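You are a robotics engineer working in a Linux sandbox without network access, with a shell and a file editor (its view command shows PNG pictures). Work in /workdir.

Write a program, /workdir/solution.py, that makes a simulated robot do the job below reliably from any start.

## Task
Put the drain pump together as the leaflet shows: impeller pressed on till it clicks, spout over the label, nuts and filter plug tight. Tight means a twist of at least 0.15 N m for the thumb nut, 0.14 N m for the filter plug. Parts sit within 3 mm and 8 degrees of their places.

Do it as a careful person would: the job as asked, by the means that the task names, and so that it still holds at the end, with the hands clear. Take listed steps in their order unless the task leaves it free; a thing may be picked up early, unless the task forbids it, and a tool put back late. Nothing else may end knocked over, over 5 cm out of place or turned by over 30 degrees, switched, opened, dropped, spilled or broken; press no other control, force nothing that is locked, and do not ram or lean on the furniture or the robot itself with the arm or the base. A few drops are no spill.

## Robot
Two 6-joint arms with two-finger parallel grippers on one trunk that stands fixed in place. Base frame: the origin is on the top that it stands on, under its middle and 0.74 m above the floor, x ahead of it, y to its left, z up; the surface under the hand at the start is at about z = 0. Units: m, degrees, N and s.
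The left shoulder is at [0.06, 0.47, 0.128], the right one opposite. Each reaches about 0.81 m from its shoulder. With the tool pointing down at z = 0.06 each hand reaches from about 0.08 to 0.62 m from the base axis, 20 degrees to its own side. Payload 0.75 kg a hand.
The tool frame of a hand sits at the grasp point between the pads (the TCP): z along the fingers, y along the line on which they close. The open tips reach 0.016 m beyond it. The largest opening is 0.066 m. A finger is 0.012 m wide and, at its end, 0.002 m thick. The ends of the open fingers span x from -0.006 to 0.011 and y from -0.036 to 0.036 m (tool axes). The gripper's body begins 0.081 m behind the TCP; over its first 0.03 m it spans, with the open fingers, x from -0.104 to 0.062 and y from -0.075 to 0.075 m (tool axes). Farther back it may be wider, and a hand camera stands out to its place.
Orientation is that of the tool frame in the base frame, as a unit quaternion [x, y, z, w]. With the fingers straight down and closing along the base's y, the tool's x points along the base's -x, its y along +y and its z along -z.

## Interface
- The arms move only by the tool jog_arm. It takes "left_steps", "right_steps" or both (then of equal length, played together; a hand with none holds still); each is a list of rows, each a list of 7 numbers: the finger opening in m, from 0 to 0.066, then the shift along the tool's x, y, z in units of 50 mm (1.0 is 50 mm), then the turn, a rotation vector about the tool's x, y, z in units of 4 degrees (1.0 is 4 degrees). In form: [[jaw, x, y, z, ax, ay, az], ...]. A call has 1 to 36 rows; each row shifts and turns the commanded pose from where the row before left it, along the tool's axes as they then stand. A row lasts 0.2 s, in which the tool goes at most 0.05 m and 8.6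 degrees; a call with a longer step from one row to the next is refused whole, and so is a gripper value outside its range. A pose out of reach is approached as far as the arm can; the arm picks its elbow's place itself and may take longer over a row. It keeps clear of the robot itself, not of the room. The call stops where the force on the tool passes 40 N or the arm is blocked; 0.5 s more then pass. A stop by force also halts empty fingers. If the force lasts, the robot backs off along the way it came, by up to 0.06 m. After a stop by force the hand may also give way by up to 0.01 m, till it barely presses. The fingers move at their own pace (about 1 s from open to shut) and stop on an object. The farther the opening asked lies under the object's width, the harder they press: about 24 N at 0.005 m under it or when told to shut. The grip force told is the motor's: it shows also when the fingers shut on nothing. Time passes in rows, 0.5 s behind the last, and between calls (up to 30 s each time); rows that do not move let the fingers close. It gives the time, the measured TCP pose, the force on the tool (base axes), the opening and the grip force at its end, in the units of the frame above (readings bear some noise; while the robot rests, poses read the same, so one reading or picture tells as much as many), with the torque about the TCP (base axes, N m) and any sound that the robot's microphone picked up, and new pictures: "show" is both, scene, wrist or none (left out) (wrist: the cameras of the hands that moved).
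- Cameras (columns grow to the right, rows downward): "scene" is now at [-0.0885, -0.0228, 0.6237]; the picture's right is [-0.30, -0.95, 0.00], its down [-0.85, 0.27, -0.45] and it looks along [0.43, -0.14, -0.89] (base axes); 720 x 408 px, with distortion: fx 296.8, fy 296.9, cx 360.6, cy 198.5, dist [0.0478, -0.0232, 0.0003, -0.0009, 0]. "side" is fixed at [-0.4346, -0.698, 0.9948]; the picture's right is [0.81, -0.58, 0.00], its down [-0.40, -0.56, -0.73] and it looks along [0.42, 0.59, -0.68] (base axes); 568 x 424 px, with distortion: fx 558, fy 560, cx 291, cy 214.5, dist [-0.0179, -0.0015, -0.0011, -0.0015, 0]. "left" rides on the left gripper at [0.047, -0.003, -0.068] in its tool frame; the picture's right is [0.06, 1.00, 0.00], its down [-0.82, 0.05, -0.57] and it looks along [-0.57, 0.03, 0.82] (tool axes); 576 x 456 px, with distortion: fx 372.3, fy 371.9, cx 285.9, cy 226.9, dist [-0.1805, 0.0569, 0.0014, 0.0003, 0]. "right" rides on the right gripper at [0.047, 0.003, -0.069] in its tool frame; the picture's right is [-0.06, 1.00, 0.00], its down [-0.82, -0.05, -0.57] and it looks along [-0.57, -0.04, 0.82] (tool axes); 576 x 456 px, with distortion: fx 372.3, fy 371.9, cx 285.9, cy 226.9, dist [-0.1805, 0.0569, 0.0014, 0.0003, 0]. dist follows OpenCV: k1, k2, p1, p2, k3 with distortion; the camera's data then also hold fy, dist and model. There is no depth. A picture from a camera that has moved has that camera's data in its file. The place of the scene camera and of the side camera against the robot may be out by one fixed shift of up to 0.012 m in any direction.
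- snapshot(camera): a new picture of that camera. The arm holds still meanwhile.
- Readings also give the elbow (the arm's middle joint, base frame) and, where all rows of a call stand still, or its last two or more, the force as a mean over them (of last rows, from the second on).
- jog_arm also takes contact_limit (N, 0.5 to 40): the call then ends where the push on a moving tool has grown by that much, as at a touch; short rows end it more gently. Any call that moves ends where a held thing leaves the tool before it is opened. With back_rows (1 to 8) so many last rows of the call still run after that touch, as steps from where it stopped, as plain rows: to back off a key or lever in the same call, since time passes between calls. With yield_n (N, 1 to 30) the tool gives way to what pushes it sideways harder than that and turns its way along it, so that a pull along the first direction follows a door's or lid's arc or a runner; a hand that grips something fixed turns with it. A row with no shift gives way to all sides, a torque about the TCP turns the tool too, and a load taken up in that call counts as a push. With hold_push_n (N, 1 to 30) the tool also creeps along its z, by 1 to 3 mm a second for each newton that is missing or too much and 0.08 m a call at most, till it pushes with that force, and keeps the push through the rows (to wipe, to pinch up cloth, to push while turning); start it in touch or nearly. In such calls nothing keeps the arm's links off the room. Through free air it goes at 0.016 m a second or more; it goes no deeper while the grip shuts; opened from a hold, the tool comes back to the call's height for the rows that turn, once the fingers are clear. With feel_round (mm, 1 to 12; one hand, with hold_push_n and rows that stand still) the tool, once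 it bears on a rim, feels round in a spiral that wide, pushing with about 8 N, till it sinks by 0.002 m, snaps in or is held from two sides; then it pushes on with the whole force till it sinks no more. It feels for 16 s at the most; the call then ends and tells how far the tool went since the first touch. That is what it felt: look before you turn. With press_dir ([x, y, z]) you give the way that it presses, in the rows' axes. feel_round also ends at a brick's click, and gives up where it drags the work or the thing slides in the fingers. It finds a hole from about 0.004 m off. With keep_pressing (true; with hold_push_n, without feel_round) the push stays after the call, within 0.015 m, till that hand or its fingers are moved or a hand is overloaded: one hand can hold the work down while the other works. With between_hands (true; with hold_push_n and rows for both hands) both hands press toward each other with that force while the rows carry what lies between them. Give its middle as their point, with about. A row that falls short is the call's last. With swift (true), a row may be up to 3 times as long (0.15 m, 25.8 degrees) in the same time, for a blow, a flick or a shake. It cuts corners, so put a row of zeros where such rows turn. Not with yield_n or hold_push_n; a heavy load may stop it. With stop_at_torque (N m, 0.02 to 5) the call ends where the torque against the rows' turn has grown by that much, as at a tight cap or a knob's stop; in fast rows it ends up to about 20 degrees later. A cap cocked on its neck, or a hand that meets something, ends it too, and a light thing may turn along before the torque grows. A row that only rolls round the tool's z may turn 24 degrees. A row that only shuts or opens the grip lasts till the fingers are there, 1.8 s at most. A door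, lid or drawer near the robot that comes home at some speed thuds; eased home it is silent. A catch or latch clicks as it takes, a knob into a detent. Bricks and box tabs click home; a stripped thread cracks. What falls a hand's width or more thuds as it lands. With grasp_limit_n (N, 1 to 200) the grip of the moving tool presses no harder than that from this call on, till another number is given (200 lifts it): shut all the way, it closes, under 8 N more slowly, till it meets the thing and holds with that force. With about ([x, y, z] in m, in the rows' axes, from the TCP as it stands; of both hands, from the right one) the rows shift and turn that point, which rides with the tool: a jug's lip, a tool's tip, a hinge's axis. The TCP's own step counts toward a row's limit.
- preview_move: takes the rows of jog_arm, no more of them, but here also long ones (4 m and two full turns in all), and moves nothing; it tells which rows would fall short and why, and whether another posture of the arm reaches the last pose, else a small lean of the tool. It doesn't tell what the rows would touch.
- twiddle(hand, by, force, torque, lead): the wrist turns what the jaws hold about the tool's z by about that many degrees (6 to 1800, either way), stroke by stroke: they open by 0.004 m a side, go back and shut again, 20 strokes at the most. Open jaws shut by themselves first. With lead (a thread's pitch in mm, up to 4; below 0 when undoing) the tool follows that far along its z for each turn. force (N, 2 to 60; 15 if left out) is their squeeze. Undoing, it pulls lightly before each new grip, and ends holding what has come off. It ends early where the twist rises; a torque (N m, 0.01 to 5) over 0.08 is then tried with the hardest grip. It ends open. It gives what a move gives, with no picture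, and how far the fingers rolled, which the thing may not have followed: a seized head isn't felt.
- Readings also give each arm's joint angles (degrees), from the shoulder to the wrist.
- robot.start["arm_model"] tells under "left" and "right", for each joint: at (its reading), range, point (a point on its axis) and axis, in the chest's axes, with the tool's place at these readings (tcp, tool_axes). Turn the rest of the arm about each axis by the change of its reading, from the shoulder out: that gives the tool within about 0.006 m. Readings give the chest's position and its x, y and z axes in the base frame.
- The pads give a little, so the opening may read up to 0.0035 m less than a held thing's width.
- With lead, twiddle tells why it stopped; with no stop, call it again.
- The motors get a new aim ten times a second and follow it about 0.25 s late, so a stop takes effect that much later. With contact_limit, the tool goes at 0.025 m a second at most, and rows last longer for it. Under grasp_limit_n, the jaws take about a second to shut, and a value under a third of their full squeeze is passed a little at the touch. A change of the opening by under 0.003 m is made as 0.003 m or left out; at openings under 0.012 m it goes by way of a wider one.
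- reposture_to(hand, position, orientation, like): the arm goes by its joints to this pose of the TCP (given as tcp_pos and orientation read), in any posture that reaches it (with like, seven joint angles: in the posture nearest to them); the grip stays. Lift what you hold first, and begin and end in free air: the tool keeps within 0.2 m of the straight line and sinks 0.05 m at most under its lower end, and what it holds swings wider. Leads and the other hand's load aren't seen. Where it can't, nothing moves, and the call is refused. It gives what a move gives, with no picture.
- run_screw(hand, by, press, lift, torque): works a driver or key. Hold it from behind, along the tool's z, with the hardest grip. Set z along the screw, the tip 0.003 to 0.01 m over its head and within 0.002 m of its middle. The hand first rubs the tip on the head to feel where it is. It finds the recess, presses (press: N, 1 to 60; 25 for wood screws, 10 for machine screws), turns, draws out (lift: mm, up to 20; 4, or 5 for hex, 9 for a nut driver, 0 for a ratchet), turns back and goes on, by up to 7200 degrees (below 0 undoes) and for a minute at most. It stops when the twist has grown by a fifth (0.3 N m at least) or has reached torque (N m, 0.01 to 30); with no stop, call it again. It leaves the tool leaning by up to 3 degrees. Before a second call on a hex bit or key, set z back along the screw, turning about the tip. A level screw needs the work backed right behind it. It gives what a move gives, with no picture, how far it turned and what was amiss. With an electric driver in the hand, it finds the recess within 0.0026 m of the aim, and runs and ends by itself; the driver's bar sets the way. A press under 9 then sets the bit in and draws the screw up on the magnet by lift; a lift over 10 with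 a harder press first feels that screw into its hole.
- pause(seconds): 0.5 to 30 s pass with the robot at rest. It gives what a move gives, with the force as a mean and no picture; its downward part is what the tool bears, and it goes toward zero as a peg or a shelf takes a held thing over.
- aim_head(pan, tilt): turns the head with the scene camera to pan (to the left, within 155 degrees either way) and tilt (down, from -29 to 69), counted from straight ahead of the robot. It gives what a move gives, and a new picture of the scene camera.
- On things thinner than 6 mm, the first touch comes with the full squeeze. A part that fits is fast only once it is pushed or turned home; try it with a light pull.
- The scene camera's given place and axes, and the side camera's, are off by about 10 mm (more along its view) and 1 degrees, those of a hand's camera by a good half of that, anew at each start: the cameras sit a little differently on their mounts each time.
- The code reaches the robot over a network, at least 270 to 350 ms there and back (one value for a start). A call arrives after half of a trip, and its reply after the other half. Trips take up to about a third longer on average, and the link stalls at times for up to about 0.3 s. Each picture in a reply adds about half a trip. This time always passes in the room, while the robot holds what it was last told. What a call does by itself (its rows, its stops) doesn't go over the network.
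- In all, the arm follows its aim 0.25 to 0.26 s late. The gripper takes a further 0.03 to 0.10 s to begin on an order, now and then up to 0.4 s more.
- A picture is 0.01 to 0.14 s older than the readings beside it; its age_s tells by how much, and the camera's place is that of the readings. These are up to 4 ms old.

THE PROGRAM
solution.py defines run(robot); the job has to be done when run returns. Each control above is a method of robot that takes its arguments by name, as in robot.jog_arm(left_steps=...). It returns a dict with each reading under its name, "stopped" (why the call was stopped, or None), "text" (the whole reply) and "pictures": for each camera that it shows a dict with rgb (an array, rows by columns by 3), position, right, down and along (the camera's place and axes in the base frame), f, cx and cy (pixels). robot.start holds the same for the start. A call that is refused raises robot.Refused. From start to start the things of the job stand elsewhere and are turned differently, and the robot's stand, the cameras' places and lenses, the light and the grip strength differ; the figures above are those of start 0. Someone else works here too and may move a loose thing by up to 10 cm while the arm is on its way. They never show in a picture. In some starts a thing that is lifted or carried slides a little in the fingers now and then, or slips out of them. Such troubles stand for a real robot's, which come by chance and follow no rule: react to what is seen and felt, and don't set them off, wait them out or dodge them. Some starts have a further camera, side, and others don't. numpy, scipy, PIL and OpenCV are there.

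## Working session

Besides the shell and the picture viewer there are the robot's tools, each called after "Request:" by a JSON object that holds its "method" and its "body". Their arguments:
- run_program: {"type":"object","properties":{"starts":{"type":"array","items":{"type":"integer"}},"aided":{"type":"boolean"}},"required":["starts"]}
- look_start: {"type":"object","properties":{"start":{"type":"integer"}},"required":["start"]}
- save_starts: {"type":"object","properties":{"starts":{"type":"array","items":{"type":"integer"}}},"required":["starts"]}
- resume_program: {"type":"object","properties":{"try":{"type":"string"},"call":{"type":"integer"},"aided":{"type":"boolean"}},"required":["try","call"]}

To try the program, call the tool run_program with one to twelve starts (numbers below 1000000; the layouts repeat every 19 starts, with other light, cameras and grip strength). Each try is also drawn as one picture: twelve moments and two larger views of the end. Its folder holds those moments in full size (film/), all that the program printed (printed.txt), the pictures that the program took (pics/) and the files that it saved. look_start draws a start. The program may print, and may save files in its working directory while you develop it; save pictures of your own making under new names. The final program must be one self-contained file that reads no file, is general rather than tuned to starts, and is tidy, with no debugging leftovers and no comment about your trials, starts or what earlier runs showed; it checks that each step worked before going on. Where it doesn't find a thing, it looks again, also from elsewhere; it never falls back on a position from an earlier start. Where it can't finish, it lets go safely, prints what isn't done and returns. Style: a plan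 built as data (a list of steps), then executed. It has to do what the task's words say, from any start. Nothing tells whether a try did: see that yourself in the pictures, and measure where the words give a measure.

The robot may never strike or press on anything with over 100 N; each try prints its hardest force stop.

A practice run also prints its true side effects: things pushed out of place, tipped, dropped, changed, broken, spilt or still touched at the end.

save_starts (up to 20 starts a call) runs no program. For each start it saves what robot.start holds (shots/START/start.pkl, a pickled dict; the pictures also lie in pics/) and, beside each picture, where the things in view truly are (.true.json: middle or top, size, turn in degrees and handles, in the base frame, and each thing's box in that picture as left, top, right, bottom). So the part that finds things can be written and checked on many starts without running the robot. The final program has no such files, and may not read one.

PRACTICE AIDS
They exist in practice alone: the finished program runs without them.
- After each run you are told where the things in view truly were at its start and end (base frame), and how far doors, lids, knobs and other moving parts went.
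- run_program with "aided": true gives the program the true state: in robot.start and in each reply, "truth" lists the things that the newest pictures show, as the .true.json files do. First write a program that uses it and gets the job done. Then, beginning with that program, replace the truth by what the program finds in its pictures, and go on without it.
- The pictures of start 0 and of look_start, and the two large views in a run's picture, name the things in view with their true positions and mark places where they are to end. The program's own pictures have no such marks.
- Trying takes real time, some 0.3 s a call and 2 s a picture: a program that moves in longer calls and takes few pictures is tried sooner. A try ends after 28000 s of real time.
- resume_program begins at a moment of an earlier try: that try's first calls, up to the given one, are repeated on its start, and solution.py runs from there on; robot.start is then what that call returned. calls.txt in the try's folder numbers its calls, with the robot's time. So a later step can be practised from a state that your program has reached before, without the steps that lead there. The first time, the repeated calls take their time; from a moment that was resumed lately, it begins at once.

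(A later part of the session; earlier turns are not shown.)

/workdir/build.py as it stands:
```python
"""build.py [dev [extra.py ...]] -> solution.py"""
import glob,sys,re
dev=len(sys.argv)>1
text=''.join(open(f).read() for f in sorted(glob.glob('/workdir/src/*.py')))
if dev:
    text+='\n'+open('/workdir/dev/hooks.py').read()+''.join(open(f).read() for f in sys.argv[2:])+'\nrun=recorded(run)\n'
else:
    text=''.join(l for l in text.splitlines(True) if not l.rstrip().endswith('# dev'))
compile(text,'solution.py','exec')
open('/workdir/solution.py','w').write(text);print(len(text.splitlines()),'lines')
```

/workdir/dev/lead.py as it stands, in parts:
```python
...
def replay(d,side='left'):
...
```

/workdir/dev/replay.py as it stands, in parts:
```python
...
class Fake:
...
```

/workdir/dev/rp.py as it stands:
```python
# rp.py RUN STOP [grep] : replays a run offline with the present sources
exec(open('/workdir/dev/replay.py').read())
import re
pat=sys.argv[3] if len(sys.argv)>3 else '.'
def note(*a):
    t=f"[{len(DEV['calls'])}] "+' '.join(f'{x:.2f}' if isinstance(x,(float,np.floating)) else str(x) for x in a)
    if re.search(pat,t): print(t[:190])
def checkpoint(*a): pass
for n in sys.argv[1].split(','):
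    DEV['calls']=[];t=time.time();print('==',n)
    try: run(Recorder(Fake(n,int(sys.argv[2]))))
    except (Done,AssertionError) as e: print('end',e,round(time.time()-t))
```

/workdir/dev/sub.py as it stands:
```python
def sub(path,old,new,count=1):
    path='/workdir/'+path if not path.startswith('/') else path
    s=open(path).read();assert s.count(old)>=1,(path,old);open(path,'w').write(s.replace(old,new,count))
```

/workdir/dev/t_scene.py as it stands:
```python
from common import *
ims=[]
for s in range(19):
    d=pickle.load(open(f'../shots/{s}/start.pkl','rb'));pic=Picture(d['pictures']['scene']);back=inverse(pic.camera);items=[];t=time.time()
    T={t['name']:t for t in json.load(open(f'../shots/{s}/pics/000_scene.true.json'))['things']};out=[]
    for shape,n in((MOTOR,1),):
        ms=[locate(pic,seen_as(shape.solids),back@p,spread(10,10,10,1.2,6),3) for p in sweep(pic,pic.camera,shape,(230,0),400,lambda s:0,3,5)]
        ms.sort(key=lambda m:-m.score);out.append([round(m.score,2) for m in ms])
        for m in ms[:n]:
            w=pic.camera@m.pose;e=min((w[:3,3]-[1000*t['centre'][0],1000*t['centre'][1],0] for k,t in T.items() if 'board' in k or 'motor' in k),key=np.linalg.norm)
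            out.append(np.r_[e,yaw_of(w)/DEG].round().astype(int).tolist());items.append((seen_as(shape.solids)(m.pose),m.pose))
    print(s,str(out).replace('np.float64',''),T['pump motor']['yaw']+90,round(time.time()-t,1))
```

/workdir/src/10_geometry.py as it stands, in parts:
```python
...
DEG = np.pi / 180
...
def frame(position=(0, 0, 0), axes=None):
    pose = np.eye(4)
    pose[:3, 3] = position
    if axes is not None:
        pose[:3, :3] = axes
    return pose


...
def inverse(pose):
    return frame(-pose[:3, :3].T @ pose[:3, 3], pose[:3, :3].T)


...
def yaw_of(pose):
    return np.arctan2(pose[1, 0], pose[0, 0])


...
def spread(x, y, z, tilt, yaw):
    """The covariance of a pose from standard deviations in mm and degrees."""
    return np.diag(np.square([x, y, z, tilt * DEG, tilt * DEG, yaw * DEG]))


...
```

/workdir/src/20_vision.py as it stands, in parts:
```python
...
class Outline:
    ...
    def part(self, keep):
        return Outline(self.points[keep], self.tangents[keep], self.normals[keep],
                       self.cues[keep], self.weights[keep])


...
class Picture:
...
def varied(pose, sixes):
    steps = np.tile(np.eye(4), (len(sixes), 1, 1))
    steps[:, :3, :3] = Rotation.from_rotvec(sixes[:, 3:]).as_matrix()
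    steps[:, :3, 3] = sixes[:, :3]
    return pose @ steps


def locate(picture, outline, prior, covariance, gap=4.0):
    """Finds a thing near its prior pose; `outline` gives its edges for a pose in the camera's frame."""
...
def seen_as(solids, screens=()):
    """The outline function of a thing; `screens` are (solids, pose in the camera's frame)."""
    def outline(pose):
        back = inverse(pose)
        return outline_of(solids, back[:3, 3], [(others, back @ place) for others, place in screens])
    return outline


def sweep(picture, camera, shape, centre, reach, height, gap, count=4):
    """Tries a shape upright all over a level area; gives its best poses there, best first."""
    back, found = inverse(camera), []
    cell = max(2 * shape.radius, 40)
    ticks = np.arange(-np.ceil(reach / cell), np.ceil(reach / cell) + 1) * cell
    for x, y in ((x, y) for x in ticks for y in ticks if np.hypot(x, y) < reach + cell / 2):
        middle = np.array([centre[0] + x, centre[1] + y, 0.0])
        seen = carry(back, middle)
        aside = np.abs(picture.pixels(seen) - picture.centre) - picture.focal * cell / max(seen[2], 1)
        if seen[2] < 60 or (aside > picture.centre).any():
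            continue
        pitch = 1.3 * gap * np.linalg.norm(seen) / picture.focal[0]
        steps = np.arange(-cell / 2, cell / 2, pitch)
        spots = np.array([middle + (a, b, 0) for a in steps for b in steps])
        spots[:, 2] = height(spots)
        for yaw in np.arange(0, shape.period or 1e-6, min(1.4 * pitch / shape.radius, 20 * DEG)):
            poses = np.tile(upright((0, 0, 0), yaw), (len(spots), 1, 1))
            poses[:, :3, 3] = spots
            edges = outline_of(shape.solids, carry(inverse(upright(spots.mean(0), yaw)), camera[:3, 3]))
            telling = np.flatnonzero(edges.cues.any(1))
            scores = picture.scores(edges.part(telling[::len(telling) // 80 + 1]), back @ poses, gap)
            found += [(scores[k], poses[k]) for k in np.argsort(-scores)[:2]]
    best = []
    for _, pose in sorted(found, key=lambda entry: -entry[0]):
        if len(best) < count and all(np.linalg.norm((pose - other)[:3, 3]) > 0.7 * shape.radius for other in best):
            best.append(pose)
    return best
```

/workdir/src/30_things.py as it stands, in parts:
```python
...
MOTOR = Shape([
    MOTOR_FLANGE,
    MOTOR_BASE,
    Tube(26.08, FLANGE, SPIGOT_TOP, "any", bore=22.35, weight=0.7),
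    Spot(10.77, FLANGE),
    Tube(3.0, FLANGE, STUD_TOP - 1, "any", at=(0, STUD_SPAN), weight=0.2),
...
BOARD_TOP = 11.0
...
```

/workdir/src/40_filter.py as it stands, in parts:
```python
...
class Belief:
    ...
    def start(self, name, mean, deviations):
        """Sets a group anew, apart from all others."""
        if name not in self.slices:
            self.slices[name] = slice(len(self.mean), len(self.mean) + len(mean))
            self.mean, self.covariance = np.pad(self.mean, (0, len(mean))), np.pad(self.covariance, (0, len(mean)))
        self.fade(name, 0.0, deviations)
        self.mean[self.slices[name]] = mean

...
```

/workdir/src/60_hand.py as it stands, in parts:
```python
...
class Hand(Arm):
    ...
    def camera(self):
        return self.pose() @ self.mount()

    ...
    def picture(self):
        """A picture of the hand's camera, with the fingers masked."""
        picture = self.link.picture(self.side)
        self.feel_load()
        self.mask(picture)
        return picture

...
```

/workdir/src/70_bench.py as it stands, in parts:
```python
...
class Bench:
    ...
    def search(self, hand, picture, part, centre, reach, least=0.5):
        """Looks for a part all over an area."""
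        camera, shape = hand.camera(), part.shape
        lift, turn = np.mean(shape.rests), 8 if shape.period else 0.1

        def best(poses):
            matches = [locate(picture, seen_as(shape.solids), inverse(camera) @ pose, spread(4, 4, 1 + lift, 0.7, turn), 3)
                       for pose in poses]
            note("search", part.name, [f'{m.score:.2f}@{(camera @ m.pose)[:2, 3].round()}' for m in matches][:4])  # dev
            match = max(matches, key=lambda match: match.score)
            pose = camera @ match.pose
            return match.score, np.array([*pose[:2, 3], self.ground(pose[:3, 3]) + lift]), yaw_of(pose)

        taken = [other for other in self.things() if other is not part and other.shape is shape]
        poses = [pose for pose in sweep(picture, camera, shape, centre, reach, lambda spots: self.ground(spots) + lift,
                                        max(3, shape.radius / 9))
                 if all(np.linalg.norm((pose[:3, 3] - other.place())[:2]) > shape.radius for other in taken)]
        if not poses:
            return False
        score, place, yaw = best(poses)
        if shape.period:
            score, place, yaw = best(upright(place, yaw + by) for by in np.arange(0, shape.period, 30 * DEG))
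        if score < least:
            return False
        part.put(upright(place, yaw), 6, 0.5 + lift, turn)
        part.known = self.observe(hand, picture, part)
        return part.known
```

```bash
cd /workdir && cat src/80_job.py
```

```text
# ---------------------------------------------------------------- the job

@dataclass
class Grip:
    """How a part is taken."""
    height: float             # of the fingertips over its foot
    width: float
    force: float = 200.0
    gap: float = 16.0         # how much wider the fingers open
    yaw: float = 0.0          # of the hand against the part, where the part is not round
    aside: float = 0.0        # of the fingertips from its axis, along the line on which they close

    def tool(self, place, yaw):
        return upright(place, yaw) @ frame((0, self.aside, self.height)) @ DOWN @ frame((-PAD, 0, -TIP))


@dataclass
class Press:
    """How the fingertips push a part home."""
    opening: float
    home: float               # the height of its foot there
    click: bool = False


@dataclass
class Thread:
    """How a part is screwed down, stroke by stroke."""
    height: float             # of the fingertips over its foot
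    sweep: float              # of one stroke
    pitch: float
    turns: float              # from the thread's start to where it bears
    off: float                # of its axis from the wrist's, along the tool's x
    lean: float = 0.0         # of the hand, away from the housing


@dataclass
class Fitting:
    """A part and its place in the motor's frame. Its foot meets the pump at the height `rim`,
    is let go at `drop` and then lies at `seat`."""
    name: str
    shape: Shape
    side: str
    grip: Grip
    rim: float
    drop: float
    seat: float
    at: tuple = (0.0, 0.0)
    guide: str = None         # the part whose axis it goes onto
    yaw: float = 0.0          # of the hand against the motor
    lean: float = 0.0         # of the part toward the side on which it is held
    press: Press = None
    thread: Thread = None


SNUG = 0.14      # N m, as read: more than a free nut and the wrist's friction make
TIGHT = 0.28     # N m, as read: the twist that is asked for, with that friction and a margin


class Job:
    def __init__(self, robot, fittings):
        self.link, self.belief = Link(robot), Belief()
        self.hands = {side: Hand(self.link, self.belief, side) for side in ("left", "right")}
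        self.bench = Bench(self.link, self.belief)
        self.motor, self.parts, self.fittings = self.bench.motor, self.bench.parts, fittings
        self.parts.update({fitting.name: Thing(self.belief, fitting.name, fitting.shape) for fitting in fittings})
        self.hand = None      # the one at work

    # ------------------------------------------------------------ getting about

    def lifted(self, pose):
        """This pose, raised till the fingers and their load clear everything."""
        hang = max(self.hand.held()[2, 3], TIP) if self.hand.load else TIP
        return shifted(pose, max(self.bench.headroom() + hang - pose[2, 3], 0) * UP)

    def travel(self, goal):
        start = self.hand.pose()
        if np.linalg.norm((goal - start)[:2, 3]) < 15:
            self.hand.move(goal, stride=12)
        else:
            self.hand.move(self.lifted(start), self.lifted(goal), goal)

    def clear_out(self):
        self.hand.move(self.lifted(self.hand.pose()), stride=8, learn=False)

    def park(self):
        hand = self.hand
        rest = shifted(DOWN, (230, 340 if hand.side == "left" else -340, 220))
        self.clear_out()
        hand.move(shifted(hand.pose(), max(220 - hand.pose()[2, 3], 0) * UP), rest, learn=False)
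        hand.reposture(hand.joints)
        self.hand = None

    def survey(self):
        start = self.link.robot.start["pictures"]
        for side, self.hand in self.hands.items():
            self.hand.find_fingers(Picture(start[side]))
            self.park()
        if self.bench.survey(Picture(start["scene"])):
            return
        for pan, tilt in ((0, 62), (12, 55), (-12, 55), (0, 45)):
            if self.bench.survey(Picture(self.link.call("aim_head", pan=pan, tilt=tilt)["pictures"]["scene"])):
                return
        raise Trouble("the motor and the boards are not in sight")

    def use(self, side):
        """Brings a hand in. Its looks at the motor from three sides tell where both of them truly are."""
        if self.hand is self.hands[side] and self.motor.known:
            return self.hand
        if self.hand:
            self.park()
        hand = self.hand = self.hands[side]
        inward = -1 if side == "left" else 1
        place, self.motor.known = self.motor.place(), False
        for yaw, lean, distance in ((60, 15, 220), (90, 0, 190), (20, 25, 190)):
            self.travel(hand.vantage(place + FLANGE * UP, distance, inward * yaw * DEG, lean * DEG))
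            picture = hand.picture()
            hand.find_fingers(picture)
            self.motor.known |= (self.bench.track(hand, picture, self.motor)
                                 or self.bench.search(hand, picture, self.motor, place, 130))
            place = self.motor.place() if self.motor.known else place
        if not self.motor.known:
            raise Trouble("the motor is not in sight")
        return hand

    def look_at_pump(self):
        picture = self.hand.picture()
        if not self.bench.track(self.hand, picture, self.motor):
            self.motor.known = False
            raise Trouble("the motor is not where it was")
        if self.hand.load:
            self.bench.observe_load(self.hand, picture)
        return picture

    # ------------------------------------------------------------ taking a part

    def find(self, part):
        """Looks over the hand's board and, if the part is not there, round about."""
        hand, bench = self.hand, self.bench
        board = bench.boards[hand.side]
        loose = [self.parts[fitting.name] for fitting in self.fittings
                 if fitting.side == hand.side and not self.parts[fitting.name].carrier]
        views = [(board.place(), 0)] + [(part.last, 20)] * (part.last is not None) + [(board.place(), 50), (self.motor.place(), 60)]
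        views += [(anchor.place() + (x, y, 0), 30) for anchor in (self.motor, board)
                  for x, y in ((130, 0), (-110, 0), (0, 130), (0, -130))]
        hand.jaw = WIDEST
        for centre, yaw in views:
            centre = np.array([*centre[:2], bench.ground(centre)])
            vantage = hand.vantage(centre, 270, yaw * DEG * (-1 if hand.side == "left" else 1), 15 * DEG)
            if not hand.reaches(self.lifted(hand.pose()), vantage):
                continue
            self.travel(vantage)
            picture = hand.picture()
            for anchor in (board, self.motor):
                if np.linalg.norm((anchor.place() - centre)[:2]) < 100:
                    bench.track(hand, picture, anchor)
            for other in loose:
                if other.known and not bench.track(hand, picture, other):
                    other.lose()
            for other in loose:
                if not other.known:
                    bench.search(hand, picture, other, centre, 140)
            if part.known:
                return
        raise Trouble(f"the {part.name} is not in sight")

    def grip_yaw(self, fitting):
        """The hand's yaw against the part that leaves the open fingers the most room."""
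        hand, part, grip = self.hand, self.parts[fitting.name], fitting.grip
        square = yaw_of(self.bench.boards[hand.side].pose())
        if part.shape is IMPELLER:
            yaws = square + wrap(yaw_of(part.pose()) + grip.yaw - square, 90 * DEG) + np.radians([0, 90, -90])
        elif part.shape is HOUSING:
            yaws = yaw_of(part.pose()) + np.radians(np.arange(-60, 181, 20))
        else:
            yaws = square + np.radians(np.arange(-100, 101, 20))
        best = yaw_of(part.pose()) if part.shape is HOUSING else square

        def cost(yaw):
            tool = grip.tool(part.place(), wrap(yaw))
            return (self.bench.crowding(carry(tool, hand_hull(hand.jaw)), part) + abs(wrap(yaw - best))
                    + 100 * (not hand.reaches(self.lifted(tool), tool)))

        return min(yaws, key=cost) - yaw_of(part.pose())

    def pick(self, fitting):
        hand, part, grip = self.hand, self.parts[fitting.name], fitting.grip
        board = self.bench.boards[hand.side]
        self.find(part)
        hand.jaw = min(grip.width + grip.gap, WIDEST)
        yaw = self.grip_yaw(fitting)
        note("pick", part.name, part.place(), "yaw", (yaw + yaw_of(part.pose())) / DEG, truth(self, part.name))  # dev

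        def over(up):
            return shifted(grip.tool(part.place(), yaw_of(part.pose()) + yaw), up * UP)

        def look():
            picture = hand.picture()
            board.doubt(0.3, 0, 0.2)
            self.bench.observe(hand, picture, board)
            if not self.bench.track(hand, picture, part):
                part.lose()
                raise Trouble(f"the {part.name} is not where it was")

        for up in (45, 8):
            self.travel(over(part.shape.height - grip.height + up))
            look()
        hand.approach(over(3), 1.0)
        look()
        hand.approach(over(0), 0.8)
        hand.grip(0, grasp_limit_n=grip.force)
        hold = inverse(hand.pose()) @ part.pose()
        note("grip", hand.opening(), hand.reading("gripper_force"), hold[:3, 3])  # dev
        if abs(hand.opening() - grip.width) > 4.5:
            raise Trouble(f"the fingers have not closed on the {part.name}")
        hold[1, 3] = -grip.aside
        hand.take(part, hold)
        self.bench.observe_load(hand, hand.picture())
        hand.rise(32, stride=5)
        self.bench.observe_load(hand, hand.picture())

    def set_down(self):
        """Stands the load on a free spot of its board."""
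        hand, bench = self.hand, self.bench
        taken = [(thing.place(), thing.shape.radius) for thing in bench.things()]
        taken += [(pose[:3, 3], solids[0].radius) for solids, pose in bench.stands()]
        spots = carry(bench.boards[hand.side].pose(), [(x, y, BOARD_TOP) for x in range(-60, 61, 20) for y in range(-60, 61, 20)])
        spot = max(spots, key=lambda spot: min(np.linalg.norm((spot - place)[:2]) - radius for place, radius in taken))
        back = inverse(hand.held())
        goal = upright(spot, yaw_of(DOWN) - yaw_of(back)) @ back
        self.travel(shifted(goal, 15 * UP))
        hand.move(goal, stride=2, learn=False)
        self.open_and_leave(hand.opening() + 10)

    def open_and_leave(self, opening):
        hand = self.hand
        hand.relax()
        if hand.load:
            hand.let_go()
        hand.grip(min(opening, WIDEST))
        self.clear_out()

    # ------------------------------------------------------------ putting it on

    def over(self, fitting, foot, miss=(0, 0)):
        """The tool's pose that holds the load over its place, with its foot at this height."""
        motor, back = self.motor.pose(), inverse(self.hand.held())
        axis = self.parts[fitting.guide].place() if fitting.guide else carry(motor, (*fitting.at, 0))
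        place = (*(axis[:2] + miss), foot)
        if fitting.shape is HOUSING:
            return upright(place, yaw_of(motor)) @ back
        return (upright(place, yaw_of(motor) + fitting.yaw) @ frame(axes=rotation((-fitting.lean, 0, 0)))
                @ upright((0, 0, 0), yaw_of(DOWN) - yaw_of(back)) @ back)

    def report(self, fitting, tag):  # dev
        hand = self.hand  # dev
        held = hand.pose() @ hand.held()  # dev
        note(tag, "load", held[:3, 3] - self.motor.place(), "tilt", held[:2, 2] / DEG, "F", hand.reading("contact_force"), "w", hand.opening(), truth(self, fitting.name))  # dev

    def hover(self, fitting):
        self.travel(self.lifted(self.over(fitting, fitting.rim)))
        self.look_at_pump()
        for up, tolerance in ((12, 3.0), (3, 1.0)):
            self.hand.approach(self.over(fitting, fitting.rim + up), tolerance)
            self.look_at_pump()
            self.report(fitting, "hover")  # dev

    def enter(self, fitting):
        """Lowers the load past the rim; where it bears on the rim, it tries again a little aside."""
        hand, depth = self.hand, min(5, fitting.rim - fitting.drop + 1)
        for attempt in range(8):
            miss = (attempt > 1) * 0.8 * np.array([np.cos(2.4 * attempt), np.sin(2.4 * attempt)])
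            hand.approach(self.over(fitting, fitting.rim + 2, miss))
            hand.move(self.over(fitting, fitting.rim - depth, miss), stride=1.5, learn=False)
            self.look_at_pump()
            self.report(fitting, "enter")  # dev
            if hand.foot() < fitting.rim - depth / 2:
                return
        raise Trouble(f"the {fitting.name} does not go on")

    def lower(self, fitting):
        hand, push = self.hand, 0
        while hand.foot() > fitting.drop + 1.5 and push < 7:
            before = hand.foot()
            hand.move(self.over(fitting, max(before - (3 if push else 16), fitting.drop - 0.5)), stride=1.5, learn=False, push=push)
            push += 2 * (hand.foot() > before - 1.5)
            self.report(fitting, f"lower {push}")  # dev
        if hand.foot() > fitting.drop + 3:
            raise Trouble(f"the {fitting.name} is stuck on its way down")

    def sits(self, fitting, yaw=0.0):
        """Sees whether a part that has left the fingers lies at its place."""
        hand, part = self.hand, self.parts[fitting.name]
        hand.jaw = WIDEST
        place = carry(self.motor.pose(), (*fitting.at, fitting.seat + part.shape.height / 2))
        for turn in (0, 35):
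            facing = yaw_of(self.motor.pose()) + (np.sign(-fitting.at[1]) * 70 + turn) * DEG
            self.travel(self.lifted(hand.vantage(place, 130, facing)))
            picture = self.look_at_pump()
            part.put(upright((*fitting.at, fitting.seat), yaw), 1.0, 2.5, 8 if part.shape.period else 0.1, self.motor)
            if self.bench.observe(hand, picture, part):
                off = part.local()[:3, 3] - (*fitting.at, fitting.seat)
                note("placed", part.name, off, yaw_of(part.local()) / DEG, truth(self, part.name))  # dev
                if np.hypot(*off[:2]) < 2 and off[2] < (5 if fitting.press else 2):
                    if not fitting.press:
                        part.set_height(fitting.seat)
                    return True
        part.lose()
        return False

    def fit(self, fitting):
        """Puts a part on the pump, unless it is there."""
        hand, part = self.use(fitting.side), self.parts[fitting.name]
        if part.carrier:
            return
        if not hand.load:
            place = carry(self.motor.pose(), (*fitting.at, 0))
            if part.last is not None and np.linalg.norm((part.last - place)[:2]) < 10 and self.sits(fitting):
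                return
            self.pick(fitting)
        self.hover(fitting)
        self.enter(fitting)
        self.lower(fitting)
        yaw = yaw_of(inverse(self.motor.pose()) @ hand.pose() @ hand.held())
        self.open_and_leave(fitting.grip.width + (5 if fitting.grip.aside else 8))
        if not self.sits(fitting, yaw):
            raise Trouble(f"the {fitting.name} is not at its place")

    def press(self, fitting):
        """Puts a part on and pushes it home with the fingertips, harder and harder."""
        self.fit(fitting)
        hand, part, press = self.hand, self.parts[fitting.name], fitting.press
        home, heard = press.home + part.shape.height, len(self.link.sounds)

        def tips_at(height):
            axis = self.parts[fitting.guide].place()[:2]
            return upright((*axis, height), yaw_of(self.motor.pose())) @ DOWN @ frame((-PAD, 0, -TIP))

        def clicked():
            return any("snap" in sound or "click" in sound for sound in self.link.sounds[heard:])

        top = part.place()[2] + part.shape.height
        hand.jaw = press.opening
        self.travel(tips_at(top + 15))
        self.look_at_pump()
        hand.approach(tips_at(top + 4), 0.7)
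        push, stalls = 0, 0
        while push < 34 and not clicked() and (press.click or stalls < 3):
            before = hand.tips()
            hand.move(tips_at(before - (1.5 if push else 3)), stride=1.5, learn=False, push=push)
            if hand.tips() > before - 0.6:
                push, stalls = push + 2.5, stalls + (hand.tips() < home + 1.5)
            note("press", push, hand.tips(), hand.reading("contact_force"), truth(self, part.name))  # dev
            if hand.tips() < home - 4:
                part.lose()
                raise Trouble(f"the {part.name} is not under the fingers")
        depth = hand.tips()
        self.open_and_leave(press.opening)
        if depth > home + 2 or press.click and not clicked():
            raise Trouble(f"the {part.name} has not gone home")
        part.set_height(press.home)

    # ------------------------------------------------------------ screwing it down

    def straddle(self, fitting):
        """Sets the open fingers round a part, for the start of a stroke."""
        hand, part, thread = self.hand, self.parts[fitting.name], fitting.thread

        def pose(up):
            place = carry(self.motor.pose(), (*fitting.at, part.place()[2] + thread.height + up))
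            lean = frame(axes=rotation((0, np.sign(fitting.at[1]) * thread.lean, 0)))
            return (upright(place, yaw_of(self.motor.pose()) + fitting.yaw) @ lean @ DOWN
                    @ upright((0, 0, 0), -thread.sweep / 2) @ frame((-thread.off, 0, -TIP)))

        hand.jaw = fitting.grip.width + 8
        if np.linalg.norm((hand.pose() - pose(0))[:3, 3]) > 6:
            self.travel(self.lifted(pose(0)))
            self.look_at_pump()
            hand.move(pose(part.shape.height - thread.height + 4), stride=6)
        self.look_at_pump()
        hand.approach(pose(0), 0.8)
        hand.relax()

    def stroke(self, fitting, steps, force, limit):
        """One stroke, cut short where the twist passes the limit. Gives the twist at its end."""
        hand, part, thread = self.hand, self.parts[fitting.name], fitting.thread
        wide, turned, twists = hand.jaw, 0.0, []
        for _ in range(steps):
            hand.twirl((0, 0), (0, thread.sweep / steps), (0, 0), grasp_limit_n=force)
            turned, twist, width = turned + thread.sweep / steps, hand.twist(), hand.opening()
            twists.append(twist)  # dev
            if twist > limit:
                hand.twirl((0, 0))
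                twist = (twist + hand.twist()) / 2
                if twist > limit:
                    break
        torque = hand.reading("wrist_torque")  # dev
        hand.twirl((wide, 0), (wide, -turned))
        note("stroke", np.array(twists), torque, width, part.place()[2], truth(self, part.name), truth(self, "housing")[-7:], truth(self, "motor")[-17:])  # dev
        if abs(width - fitting.grip.width) > 4:
            if not self.sits(fitting):
                raise Trouble(f"the {part.name} is gone")
            raise Trouble(f"the fingers have not closed on the {part.name}")
        part.set_height(part.place()[2] - 0.94 * thread.pitch * turned / (360 * DEG))
        return twist

    def run_down(self, fitting, short=None):
        """Puts a part on and screws it down lightly: till it is snug, or so many turns short of that."""
        self.fit(fitting)
        part, thread = self.parts[fitting.name], fitting.thread

        def to_go():
            return thread.turns - (fitting.seat - part.place()[2]) / thread.pitch

        for count in range(999):
            if short and to_go() < short:
                return
            if to_go() < -thread.turns:
                break
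            if count % 14 == 0:
                self.straddle(fitting)
            if self.stroke(fitting, 1, 8, SNUG) > SNUG and to_go() < thread.turns / 2:
                return
        raise Trouble(f"the {part.name} does not draw in")

    def tighten(self, fitting):
        self.use(fitting.side)
        for count in range(42):
            if count % 14 == 0:
                self.straddle(fitting)
            if self.stroke(fitting, int(fitting.thread.sweep / (3 * DEG)), 200, TIGHT) > TIGHT:
                return
        raise Trouble(f"the {fitting.name} does not get tight")

    # ------------------------------------------------------------ after trouble

    def recover(self, regrip):
        """Takes the hand clear; a load stays in it, or is stood on the board to be taken anew."""
        hand = self.hand
        if hand and hand.load:
            self.clear_out()
            if regrip:
                self.set_down()
        elif hand:
            self.open_and_leave(hand.opening() + 8 if hand.jaw == 0 else hand.jaw)

    def retire(self):
        if self.hand:
            self.recover(regrip=True)
            self.hand.jaw = WIDEST
            self.park()


NUT_THREAD = Thread(9, 36 * DEG, 1.0, 6, 1.5, 6 * DEG)
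FITTINGS = ROTOR_IN, PLATE_ON, SEAL_ON, IMPELLER_ON, GASKET_ON, HOUSING_ON, RIGHT_NUT, LEFT_NUT, PLUG_IN = [
    Fitting("rotor", ROTOR, "left", Grip(37, 8), FLANGE, 26, 26),
    Fitting("bearing plate", PLATE, "left", Grip(6.5, 21), 86, 65, 56, guide="rotor"),
    Fitting("seal", SEAL, "left", Grip(2.5, 19, force=5), 86, 81.5, 80.5, guide="rotor", press=Press(11, 69)),
    Fitting("impeller", IMPELLER, "left", Grip(6.5, 17, gap=12, yaw=45 * DEG), 86, 79.5, 79, guide="rotor",
            press=Press(5, 78, click=True)),
    Fitting("gasket", GASKET, "left", Grip(2.2, 7.4, force=20, aside=30.8), SPIGOT_TOP, 57.5, 55.6, yaw=-90 * DEG, lean=3 * DEG),
    Fitting("housing", HOUSING, "right", Grip(49, 40.2, gap=18), STUD_TOP, 63.4, 63.4),
    Fitting("right nut", NUT, "right", Grip(6.5, 24), STUD_TOP, 75, 75, (0, -STUD_SPAN), yaw=90 * DEG, thread=NUT_THREAD),
    Fitting("left nut", NUT, "right", Grip(6.5, 24), STUD_TOP, 75, 75, (0, STUD_SPAN), yaw=90 * DEG, thread=NUT_THREAD),
    Fitting("filter plug", PLUG, "right", Grip(30, 43), 129.4, 108, 108, yaw=45 * DEG, thread=Thread(28, 100 * DEG, 2.5, 2, 0.5)),
]

# The first nut stops a turn short: alone it would tip the housing over the gasket.
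PLAN = [
    ("find the motor and the boards", Job.survey),
    ("put the rotor in", Job.fit, ROTOR_IN),
    ("put the bearing plate on", Job.fit, PLATE_ON),
    ("push the seal on", Job.press, SEAL_ON),
    ("press the impeller on till it clicks", Job.press, IMPELLER_ON),
    ("lay the gasket on", Job.fit, GASKET_ON),
    ("put the housing on, its spout over the label", Job.fit, HOUSING_ON),
    ("run the right nut down", Job.run_down, RIGHT_NUT, 1.0),
    ("run the left nut down", Job.run_down, LEFT_NUT),
    ("run the right nut home", Job.run_down, RIGHT_NUT),
    ("tighten the right nut", Job.tighten, RIGHT_NUT),
    ("tighten the left nut", Job.tighten, LEFT_NUT),
    ("go over the right nut again", Job.tighten, RIGHT_NUT),
    ("screw the filter plug in", Job.run_down, PLUG_IN),
    ("tighten the filter plug", Job.tighten, PLUG_IN),
]
TRIES = 6


def attempt(job, title, action, *arguments):
    """Carries out a step, and tries it again after trouble. Tells whether it is done."""
    for count in range(TRIES):
        try:
            if count:
                job.recover(regrip=count % 2 == 0)
            action(job, *arguments)
            return True
        except Trouble as trouble:
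            print(f"{title}: {trouble}")
            note("TROUBLE", title, trouble)  # dev
    return False


def run(robot):
    job = Job(robot, FITTINGS)
    for index, step_of_plan in enumerate(PLAN):
        checkpoint(job, index)  # dev
        if not attempt(job, *step_of_plan):
            print("Not done:", "; ".join(title for title, *_ in PLAN[index:]))
            break
    else:
        print("The pump is put together.")
    attempt(job, "take the hand clear", Job.retire)
```

```bash
cd /workdir && python3 dev/rp.py 027_start3,027_start7,027_start0 21 'survey'; cat dev/common.py; cd dev && time python3 t_scene.py
```

```text
== 027_start3
[6] survey [0.81 0.88 0.47 0.45]
[6] survey [0.35 0.38 0.23 0.26]
[6] survey [0.35 0.32 0.27 0.34]
end (7, 'jog_arm', 'aim_head') 15
== 027_start7
[6] survey [0.9  0.78 0.47 0.4 ]
[6] survey [0.64 0.32 0.25 0.23]
end  10
== 027_start0
[6] survey [0.87 0.82 0.34 0.35]
[6] survey [0.71 0.36 0.31 0.29]
end  10
import glob,pickle,json,sys
for f in sorted(glob.glob('/workdir/src/*.py'))+['/workdir/dev/hooks.py']: exec(compile(open(f).read(),f,'exec'))
0 [[(0.72), (0.34), (0.33), (0.28), (0.27)], [10, -2, -1, -11]] -11.0 12.7
1 [[(0.65), (0.34), (0.31), (0.3), (0.24)], [-25, -4, 3, -10]] -11.0 11.3
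2 [[(0.66), (0.34), (0.3), (0.28), (0.26)], [11, 14, 1, -3]] -4.0 11.2
3 [[(0.72), (0.38), (0.38), (0.35), (0.28)], [14, -24, -2, 19]] 20.0 14.0
4 [[(0.71), (0.32), (0.31), (0.3), (0.29)], [12, -13, -11, 17]] 18.0 16.5
5 [[(0.71), (0.4), (0.32), (0.29), (0.29)], [6, 4, 12, -6]] -7.0 11.1
6 [[(0.66), (0.33), (0.33), (0.26), (0.22)], [3, 7, -18, 8]] 7.0 11.4
7 [[(0.65), (0.34), (0.31), (0.29), (0.21)], [11, -11, -7, -6]] -6.0 12.7
8 [[(0.75), (0.35), (0.31), (0.29), (0.28)], [-1, -3, 3, 10]] 10.0 15.5
9 [[(0.67), (0.35), (0.35), (0.31), (0.24)], [-1, 19, -10, -15]] -16.0 11.2
10 [[(0.68), (0.33), (0.31), (0.26), (0.24)], [4, -10, 5, -17]] -17.0 12.1
11 [[(0.7), (0.35), (0.29), (0.24), (0.2)], [33, 0, 10, -10]] -10.0 10.7
12 [[(0.69), (0.27), (0.25), (0.25), (0.24)], [25, -12, 3, 20]] 19.0 10.5
13 [[(0.67), (0.39), (0.31), (0.31), (0.2)], [4, -5, 2, 10]] 10.0 12.0
14 [[(0.68), (0.32), (0.27), (0.25), (0.18)], [24, 6, -9, -2]] -2.0 13.5
15 [[(0.65), (0.33), (0.29), (0.24), (0.23)], [-12, -8, -13, 12]] 11.0 11.3
16 [[(0.74), (0.38), (0.29), (0.28), (0.2)], [-3, 22, 2, 8]] 7.0 12.6
17 [[(0.74), (0.35), (0.35), (0.31), (0.29)], [-22, 5, 5, -11]] -12.0 14.5
18 [[(0.69), (0.36), (0.34), (0.33), (0.31)], [1, -1, 3, 1]] 1.0 11.5
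real	3m57.123s
user	3m57.248s
sys	0m0.163s
```

```bash
cd /workdir && cat > /tmp/d1.py <<'E'
exec(open('/workdir/dev/replay.py').read())
f=Fake('027_start3');pic=Picture(f.start['pictures']['scene']);back=inverse(pic.camera)
print([ (t['name'],t['centre'],t['yaw']) for t in f.start['truth'] if 'motor' in t['name'] or 'board' in t['name']])
for c in ((230,0),(200,10),(215,-20),(180,5)):
  for gap in (3,4):
    t=time.time()
    ps=sweep(pic,pic.camera,MOTOR,c,100,lambda s:0,gap,4)
    ms=[locate(pic,seen_as(MOTOR.solids),back@p,spread(10,10,10,1.2,6),3) for p in ps]
    print(c,gap,[(p[:2,3].round().tolist(),round(yaw_of(p)/DEG),round(float(m.score),2)) for p,m in zip(ps,ms)],round(time.time()-t,1))
E
python3 /tmp/d1.py
```

```text
[('pump motor', [0.241, 0.032, 0.044], -70.0), ('rotor board', [0.28, 0.25, 0.012], -90.0), ('housing board', [0.292, -0.19, 0.021], -90.0)]
(230, 0) 3 [([252.0, 5.0], 19, 0.72), ([203.0, -159.0], 176, 0.28), ([203.0, -210.0], 0, 0.26), ([254.0, -193.0], 10, 0.24)] 2.5
(230, 0) 4 [([249.0, 8.0], 25, 0.72), ([205.0, -210.0], 0, 0.27), ([194.0, 171.0], 0, 0.24), ([262.0, -187.0], 0, 0.25)] 1.8
(200, 10) 3 [([253.0, 5.0], 19, 0.73), ([205.0, -158.0], 0, 0.32), ([188.0, 171.0], -7, 0.24), ([255.0, -192.0], 10, 0.24)] 2.6
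(200, 10) 4 [([250.0, 5.0], 25, 0.72), ([197.0, -155.0], -3, 0.31), ([253.0, -189.0], 0, 0.25), ([185.0, 169.0], -17, 0.24)] 1.9
(215, -20) 3 [([252.0, 9.0], 19, 0.72), ([205.0, -162.0], 0, 0.32), ([273.0, -230.0], 98, 0.23), ([205.0, -213.0], 0, 0.29)] 2.5
(215, -20) 4 [([222.0, 20.0], -70, 0.36), ([202.0, -207.0], 0, 0.28), ([189.0, 172.0], -4, 0.25), ([270.0, -230.0], -87, 0.28)] 1.8
(180, 5) 3 [([250.0, 6.0], 20, 0.72), ([192.0, 174.0], -2, 0.25), ([201.0, -197.0], 0, 0.28), ([231.0, 64.0], 0, 0.25)] 2.6
(180, 5) 4 [([250.0, 6.0], 27, 0.72), ([187.0, 174.0], -9, 0.24), ([198.0, -205.0], -6, 0.28), ([-20.0, -14.0], 81, 0.25)] 1.9
```

```bash
cd /workdir && cat dev/sub.py && python3 - <<'E'
exec(open('/workdir/dev/sub.py').read())
sub('src/20_vision.py','''            telling = np.flatnonzero(edges.cues.any(1))
            scores = picture.scores(edges.part(telling[::len(telling) // 80 + 1]), back @ poses, gap)
            found += [(scores[k], poses[k]) for k in np.argsort(-scores)[:2]]
    best = []
    for _, pose in sorted(found, key=lambda entry: -entry[0]):
''','''            telling = np.flatnonzero(edges.cues.any(1))
            edges = edges.part(telling[::len(telling) // 80 + 1])
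            scores = picture.scores(edges, back @ poses, gap)
            found += [(scores[k], poses[k], edges, pitch) for k in np.argsort(-scores)[:2]]
    jitter, finer, best = np.random.default_rng(1).uniform(-1, 1, (200, 6)), [], []
    for _, pose, edges, pitch in sorted(found, key=lambda entry: -entry[0])[:80]:
        poses = varied(pose, jitter * pitch * (1, 1, 0, 0, 0, bool(shape.period) / shape.radius))
        scores = picture.scores(edges, back @ poses, 0.7 * gap)
        finer.append((scores.max(), poses[scores.argmax()]))
    for _, pose in sorted(finer, key=lambda entry: -entry[0]):
''')
E
python3 /tmp/d1.py; python3 dev/rp.py 027_start3,027_start7,027_start0 21 'survey|search'
```

```text
def sub(path,old,new,count=1):
    path='/workdir/'+path if not path.startswith('/') else path
    s=open(path).read();assert s.count(old)>=1,(path,old);open(path,'w').write(s.replace(old,new,count))
[('pump motor', [0.241, 0.032, 0.044], -70.0), ('rotor board', [0.28, 0.25, 0.012], -90.0), ('housing board', [0.292, -0.19, 0.021], -90.0)]
(230, 0) 3 [([250.0, 10.0], 20, 0.72), ([203.0, -161.0], -1, 0.32), ([207.0, -212.0], 6, 0.29), ([257.0, -192.0], 5, 0.25)] 2.7
(230, 0) 4 [([252.0, 8.0], 22, 0.72), ([201.0, -211.0], 2, 0.28), ([207.0, -160.0], -5, 0.32), ([189.0, 172.0], -5, 0.24)] 2.1
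(200, 10) 3 [([252.0, 7.0], 20, 0.72), ([214.0, -162.0], 2, 0.32), ([253.0, -192.0], 7, 0.24), ([231.0, 62.0], 0, 0.25)] 2.9
(200, 10) 4 [([255.0, 9.0], 19, 0.73), ([205.0, -159.0], -2, 0.29), ([252.0, -194.0], 5, 0.25), ([190.0, 172.0], -5, 0.25)] 2.0
(215, -20) 3 [([251.0, 10.0], 21, 0.72), ([213.0, -160.0], -179, 0.3), ([207.0, -211.0], 6, 0.27), ([271.0, -231.0], 98, 0.23)] 2.7
(215, -20) 4 [([251.0, 10.0], 21, 0.73), ([203.0, -210.0], 12, 0.26), ([273.0, -240.0], -95, 0.28), ([201.0, -159.0], -179, 0.29)] 2.1
(180, 5) 3 [([253.0, 6.0], 20, 0.73), ([200.0, -162.0], -177, 0.28), ([189.0, 175.0], -5, 0.25)] 2.7
(180, 5) 4 [([254.0, 10.0], 21, 0.73), ([202.0, -210.0], 3, 0.29), ([205.0, -159.0], -4, 0.32), ([-21.0, -16.0], 86, 0.25)] 2.2
== 027_start3
[6] survey [0.88 0.81 0.48 0.45]
[6] survey [0.72 0.35 0.24 0.33]
[18] search rotor ['0.58@[328. 192.]', '0.39@[307. 197.]', '0.40@[224. 244.]', '0.34@[227. 300.]']
[18] search bearing plate ['0.79@[228. 304.]', '0.22@[423. 288.]', '0.20@[391. 284.]', '0.20@[331. 292.]']
[18] search seal ['0.78@[227. 244.]', '0.23@[362. 328.]', '0.29@[321. 306.]', '0.19@[335. 272.]']
[18] search impeller ['0.66@[226. 184.]', '0.22@[230. 304.]', '0.21@[366. 302.]', '0.16@[368. 285.]']
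[18] search impeller ['0.65@[226. 184.]', '0.63@[226. 184.]', '0.64@[226. 184.]']
[18] search gasket ['0.83@[328. 288.]', '0.18@[290. 336.]', '0.18@[359. 349.]', '0.21@[455. 290.]']
end  11
== 027_start7
[6] survey [0.9  0.79 0.46 0.38]
[6] survey [0.65 0.28 0.24]
[18] search rotor ['0.54@[236. 148.]', '0.34@[134. 256.]', '0.37@[132. 201.]', '0.30@[120. 153.]']
[18] search bearing plate ['0.77@[136. 260.]', '0.20@[342. 229.]', '0.17@[340. 202.]', '0.17@[259. 241.]']
[18] search seal ['0.85@[135. 200.]', '0.24@[270. 283.]', '0.19@[ 96. 286.]', '0.20@[241. 227.]']
[18] search impeller ['0.71@[134. 140.]', '0.22@[134. 262.]', '0.21@[301. 281.]', '0.21@[276. 253.]']
[18] search impeller ['0.70@[134. 140.]', '0.68@[134. 140.]', '0.67@[134. 140.]']
[18] search gasket ['0.82@[236. 244.]', '0.14@[200. 293.]', '0.10@[265. 189.]', '0.09@[272. 294.]']
end  10
== 027_start0
[6] survey [0.87 0.82 0.34 0.45]
[6] survey [0.72 0.33 0.26 0.29]
[18] search rotor ['0.56@[228. 149.]', '0.38@[124. 256.]', '0.50@[226. 149.]', '0.36@[113. 152.]']
[18] search bearing plate ['0.84@[126. 259.]', '0.25@[330. 194.]', '0.20@[218. 251.]', '0.25@[330. 167.]']
[18] search seal ['0.83@[126. 199.]', '0.29@[235. 228.]', '0.31@[221. 263.]', '0.25@[218. 261.]']
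[18] search impeller ['0.71@[126. 139.]', '0.27@[123. 260.]', '0.23@[266. 253.]', '0.20@[290. 187.]']
[18] search impeller ['0.71@[126. 139.]', '0.68@[126. 139.]', '0.67@[126. 139.]']
[18] search gasket ['0.86@[226. 244.]', '0.17@[201. 302.]', '0.16@[262. 301.]', '0.11@[255. 191.]']
end  10
```

```bash
cd /workdir && python3 - <<'E'
exec(open('/workdir/dev/sub.py').read())
sub('src/70_bench.py','''        def best(poses):
            matches = [locate(picture, seen_as(shape.solids), inverse(camera) @ pose, spread(4, 4, 1 + lift, 0.7, turn), 3)
                       for pose in poses]
''','''        def fitted(pose):
            stand = [([shape.stand], back @ frame((*pose[:2, 3], BOARD_TOP)))] if shape.stand else []
            return locate(picture, seen_as(shape.solids, stand), back @ pose, spread(4, 4, 1 + lift, 0.7, turn), 3)

        def best(poses):
            matches = [fitted(pose) for pose in poses]
''')
sub('src/70_bench.py','''        camera, shape = hand.camera(), part.shape
''','''        camera, back, shape = hand.camera(), inverse(hand.camera()), part.shape
''')
E
python3 dev/rp.py 027_start3,027_start7,027_start0,027_start12 21 'search (rotor|gasket)|see rotor'; python3 build.py dev
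```

```text
== 027_start3
[18] search rotor ['0.67@[328. 192.]', '0.41@[312. 195.]', '0.38@[221. 238.]', '0.38@[226. 299.]']
[18] see rotor q 0.80 seen 1.00 d [ 3.16 -0.65 -4.67 -0.56 -2.27  0.01] 
[18] search gasket ['0.85@[328. 288.]', '0.19@[290. 337.]', '0.00@[359. 348.]', '0.00@[456. 289.]']
[21] see rotor q 0.65 seen 1.00 d [-1.36  0.69 -0.98 -0.08 -1.33 -0.16] 
end  11
== 027_start7
[18] search rotor ['0.65@[236. 148.]', '0.38@[134. 256.]', '0.35@[129. 196.]', '0.35@[122. 154.]']
[18] see rotor q 0.80 seen 1.00 d [ 3.88 -0.99 -6.09 -0.56 -2.13  0.01] 
[18] search gasket ['0.82@[236. 244.]', '0.16@[200. 293.]', '0.08@[272. 195.]', '0.10@[274. 291.]']
[21] see rotor q 0.64 seen 1.00 d [ 0.64 -2.2  -2.99 -1.51 -1.86 -0.22] 
end  10
== 027_start0
[18] search rotor ['0.67@[228. 149.]', '0.37@[124. 256.]', '0.57@[226. 149.]', '0.48@[113. 154.]']
[18] see rotor q 0.83 seen 1.00 d [ 3.68 -0.94 -4.96 -0.64 -2.42  0.03] 
[18] search gasket ['0.86@[226. 244.]', '0.00@[204. 301.]', '0.00@[256. 304.]', '0.14@[258. 193.]']
[21] see rotor q 0.58 seen 1.00 d [-2.    0.79  2.03 -0.07 -1.52 -0.02] 
end  10
== 027_start12
[18] search rotor ['0.68@[186. 207.]', '0.47@[ 80. 310.]', '0.26@[ 79. 250.]', '0.58@[184. 207.]']
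[18] see rotor q 0.86 seen 1.00 d [ 3.32 -0.52 -4.79 -0.28 -2.37  0.01] 
[18] search gasket ['0.83@[182. 302.]', '0.19@[145. 352.]', '0.00@[207. 361.]', '0.10@[198. 243.]']
[21] see rotor q 0.54 seen 1.00 d [-2.47  0.49  3.32 -0.13 -0.97 -0.25] 
end  11
1710 lines
```

Request:
{"method": "run_program", "body": {"starts": [7], "aided": true}}

```text
start 7: the program ran to its end; ended at 1499 s after 972 calls; force stops 2, the hardest at 43 N; side effects: none; picture: runs/028_start7/film.png
truly, at the start (base frame, m): pump motor middle [0.193, 0.0, 0.044], turned -96.0 degrees; rotor middle [0.23, 0.15, 0.041], turned -90.0 degrees; bearing plate middle [0.13, 0.26, 0.018], turned -90.0 degrees; shaft seal middle [0.13, 0.2, 0.016], turned -90.0 degrees; gasket ring middle [0.23, 0.245, 0.022], turned -90.0 degrees; pump housing middle [0.244, -0.261, 0.044], turned -86.0 degrees; impeller middle [0.13, 0.14, 0.018], turned -90.0 degrees; thumb nut middle [0.141, -0.248, 0.019], turned 4.0 degrees; thumb nut middle [0.145, -0.303, 0.019], turned 4.0 degrees; filter plug middle [0.141, -0.183, 0.036], turned 4.0 degrees; pump leaflet middle [0.407, 0.34, 0.133], turned -90.0 degrees; rotor board middle [0.18, 0.2, 0.012], turned -90.0 degrees; housing board middle [0.195, -0.235, 0.021], turned -86.0 degrees
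truly, at the end (base frame, m): pump motor middle [0.191, -0.002, 0.044], turned -95.0 degrees; rotor middle [0.191, -0.002, 0.056], turned -141.0 degrees; bearing plate middle [0.19, -0.002, 0.063], turned -101.0 degrees; shaft seal middle [0.191, -0.001, 0.074], turned -142.0 degrees; gasket ring middle [0.12, 0.161, 0.014], turned -143.0 degrees; pump housing middle [0.244, -0.261, 0.044], turned -86.0 degrees; impeller middle [0.191, -0.002, 0.085], turned 165.0 degrees; thumb nut middle [0.141, -0.248, 0.019], turned 4.0 degrees; thumb nut middle [0.145, -0.303, 0.019], turned 4.0 degrees; filter plug middle [0.141, -0.183, 0.036], turned 4.0 degrees; pump leaflet middle [0.407, 0.34, 0.133], turned -90.0 degrees; housing board middle [0.195, -0.235, 0.021], turned -86.0 degrees; rotor board middle [0.18, 0.2, 0.012], turned -90.0 degrees
put the bearing plate on: the bearing plate is not at its place
put the bearing plate on: the bearing plate is not at its place
lay the gasket on: the gasket is not at its place
lay the gasket on: stopped in row 6 (left hand): the force on the tool passed its limit at 40 N (the readings are from after the stop); the commanded pose is now the measured one
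lay the gasket on: stopped in row 5 (left hand): the force on the tool passed its limit at 43 N (the readings are from after the stop); the commanded pose is now the measured one
lay the gasket on: the gasket does not go on
lay the gasket on: the gasket does not go on
lay the gasket on: the gasket does not go on
Not done: lay the gasket on; put the housing on, its spout over the label; run the right nut down; run the left nut down; run the right nut home; tighten the right nut; tighten the left nut; go over the right nut again; screw the filter plug in; tighten the filter plug
```

```bash
cd /workdir && grep -n "===\|TROUBLE\|placed\|SLID\|MISSED\|heard\|stopped" runs/028_start7/log.txt | cut -c1-220 | head -70
```

```text
1:[0] === step 0 call 0 t 0.00
6:[6] === step 1 call 6 t 10.80
61:[80] placed rotor [-0.71  0.34  0.15] 0.83 TRUE rel [-1.  1.] z [26. 86.] yaw -95.0 tilt 0
62:[80] === step 2 call 80 t 135.80
103:[138] placed bearing plate [-0.07  0.07  2.37] 0.36 TRUE rel [0. 0.] z [55. 75.] yaw -96.0 tilt 7
106:[141] placed bearing plate [-0.26 -0.09  2.19] 0.36 TRUE rel [0. 0.] z [55. 75.] yaw -96.0 tilt 7
107:[141] TROUBLE put the bearing plate on the bearing plate is not at its place
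110:[147] placed bearing plate [-0.09  0.12  2.08] 0.00 TRUE rel [0. 0.] z [55. 75.] yaw -96.0 tilt 7
113:[150] placed bearing plate [-0.25 -0.05  2.23] -0.00 TRUE rel [0. 0.] z [55. 75.] yaw -96.0 tilt 7
131:[174] see left board q 0.63 seen 0.09 d [-0.06 -0.24 -0.19 -0.01 -0.01  0.04] MISSED
160:[207] placed bearing plate [-0.01  0.31  2.74] -0.30 TRUE rel [0. 0.] z [55. 75.] yaw -101.0 tilt 7
163:[210] placed bearing plate [-0.01  0.17  2.25] -0.30 TRUE rel [0. 0.] z [55. 75.] yaw -101.0 tilt 7
164:[210] TROUBLE put the bearing plate on the bearing plate is not at its place
167:[216] placed bearing plate [-1.1   0.52  1.74] 0.00 TRUE rel [0. 0.] z [55. 75.] yaw -101.0 tilt 7
168:[216] === step 3 call 216 t 337.50
176:[225] see left board q 0.95 seen 0.12 d [-0.05 -0.1  -0.06  0.06  0.01 -0.11] MISSED
179:[229] see left board q 0.98 seen 0.11 d [-0.07  0.02 -0.12 -0.01  0.03  0.02] MISSED
207:[259] placed seal [-0.54  0.66  1.58] -0.18 TRUE rel [-1.  1.] z [83. 94.] yaw -98.0 tilt 6
228:[285] === step 4 call 285 t 437.80
266:[344] placed impeller [-0.42  0.82 -0.7 ] 45.19 TRUE rel [-1.  1.] z [79. 93.] yaw -141.0 tilt 0
276:[357] heard: snap
278:[360] === step 5 call 360 t 546.30
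284:[369] see left board q 0.99 seen 0.10 d [-0.69  0.1  -0.37 -0.01  0.02  0.08] MISSED
287:[373] see left board q 0.99 seen 0.10 d [ 0.07 -0.14  0.01 -0.   -0.   -0.02] MISSED
340:[478] placed gasket [ 1.53 -0.68  2.18] -90.77 TRUE rel [ 3. -2.] z [55. 69.] yaw 175.0 tilt 5
343:[481] placed gasket [ 1.95 -0.6   2.28] -90.77 TRUE rel [ 3. -2.] z [55. 69.] yaw 175.0 tilt 5
344:[481] TROUBLE lay the gasket on the gasket is not at its place
347:[487] placed gasket [ 2.47 -0.57  1.76] 0.00 TRUE rel [ 3. -2.] z [55. 69.] yaw 175.0 tilt 5
350:[490] placed gasket [ 1.98 -0.54  2.31] 0.00 TRUE rel [ 3. -2.] z [55. 69.] yaw 175.0 tilt 5
357:[499] see left board q 0.82 seen 0.11 d [ 0.35 -0.76 -0.18 -0.03 -0.02 -0.07] MISSED
359:[502] see left board q 0.78 seen 0.09 d [ 0.77 -1.14 -0.23 -0.03 -0.03 -0.15] MISSED
362:[514] see left board q 0.80 seen 0.08 d [ 0.62 -1.27 -0.3  -0.04 -0.02 -0.22] MISSED
364:[516] stopped in row 6 (left hand): the force on the tool passed its limit at 40 N (the readings are from after the stop); the commanded pose is now the measured one
365:[517] TROUBLE lay the gasket on stopped in row 6 (left hand): the force on the tool passed its limit at 40 N (the readings are from after the stop); the commanded pose is now the measured one
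368:[523] placed gasket [ 2.6  -0.78  2.52] -0.00 TRUE rel [ 2. -1.] z [55. 69.] yaw 175.0 tilt 5
371:[526] placed gasket [ 1.94 -0.81  3.16] -0.00 TRUE rel [ 2. -1.] z [55. 69.] yaw 175.0 tilt 5
378:[535] see left board q 0.80 seen 0.12 d [ 0.13 -1.06 -0.32 -0.04 -0.   -0.12] MISSED
380:[538] see left board q 0.79 seen 0.09 d [ 0.62 -1.11 -0.24 -0.03 -0.02 -0.17] MISSED
382:[544] stopped in row 5 (left hand): the force on the tool passed its limit at 43 N (the readings are from after the stop); the commanded pose is now the measured one
383:[545] TROUBLE lay the gasket on stopped in row 5 (left hand): the force on the tool passed its limit at 43 N (the readings are from after the stop); the commanded pose is now the measured one
386:[551] placed gasket [ 2.45 -0.84  2.84] -0.00 TRUE rel [ 2. -1.] z [55. 69.] yaw 175.0 tilt 5
389:[554] placed gasket [ 1.96 -0.71  3.04] 0.00 TRUE rel [ 2. -1.] z [55. 69.] yaw 175.0 tilt 5
396:[563] see left board q 0.81 seen 0.11 d [ 0.07 -1.   -0.33 -0.04  0.01 -0.13] MISSED
398:[566] see left board q 0.77 seen 0.10 d [ 0.17 -1.27 -0.42 -0.04  0.   -0.19] MISSED
401:[578] see left board q 0.71 seen 0.08 d [-0.1  -1.17 -0.48 -0.04  0.02 -0.27] MISSED
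408:[594]    slip [ 0.14  0.12  1.43  0.68 -0.16 -1.28] guise [ 0.13  0.27 -0.35  1.46  1.67 -0.  ] SLID 
425:[618]    slip [-0.29  0.09  0.27  1.    3.93 -1.2 ] guise [ 0.11  0.23 -0.36  1.49  1.67 -0.  ] SLID 
462:[709] TROUBLE lay the gasket on the gasket does not go on
545:[871] TROUBLE lay the gasket on the gasket does not go on
599:[963] TROUBLE lay the gasket on the gasket does not go on
```

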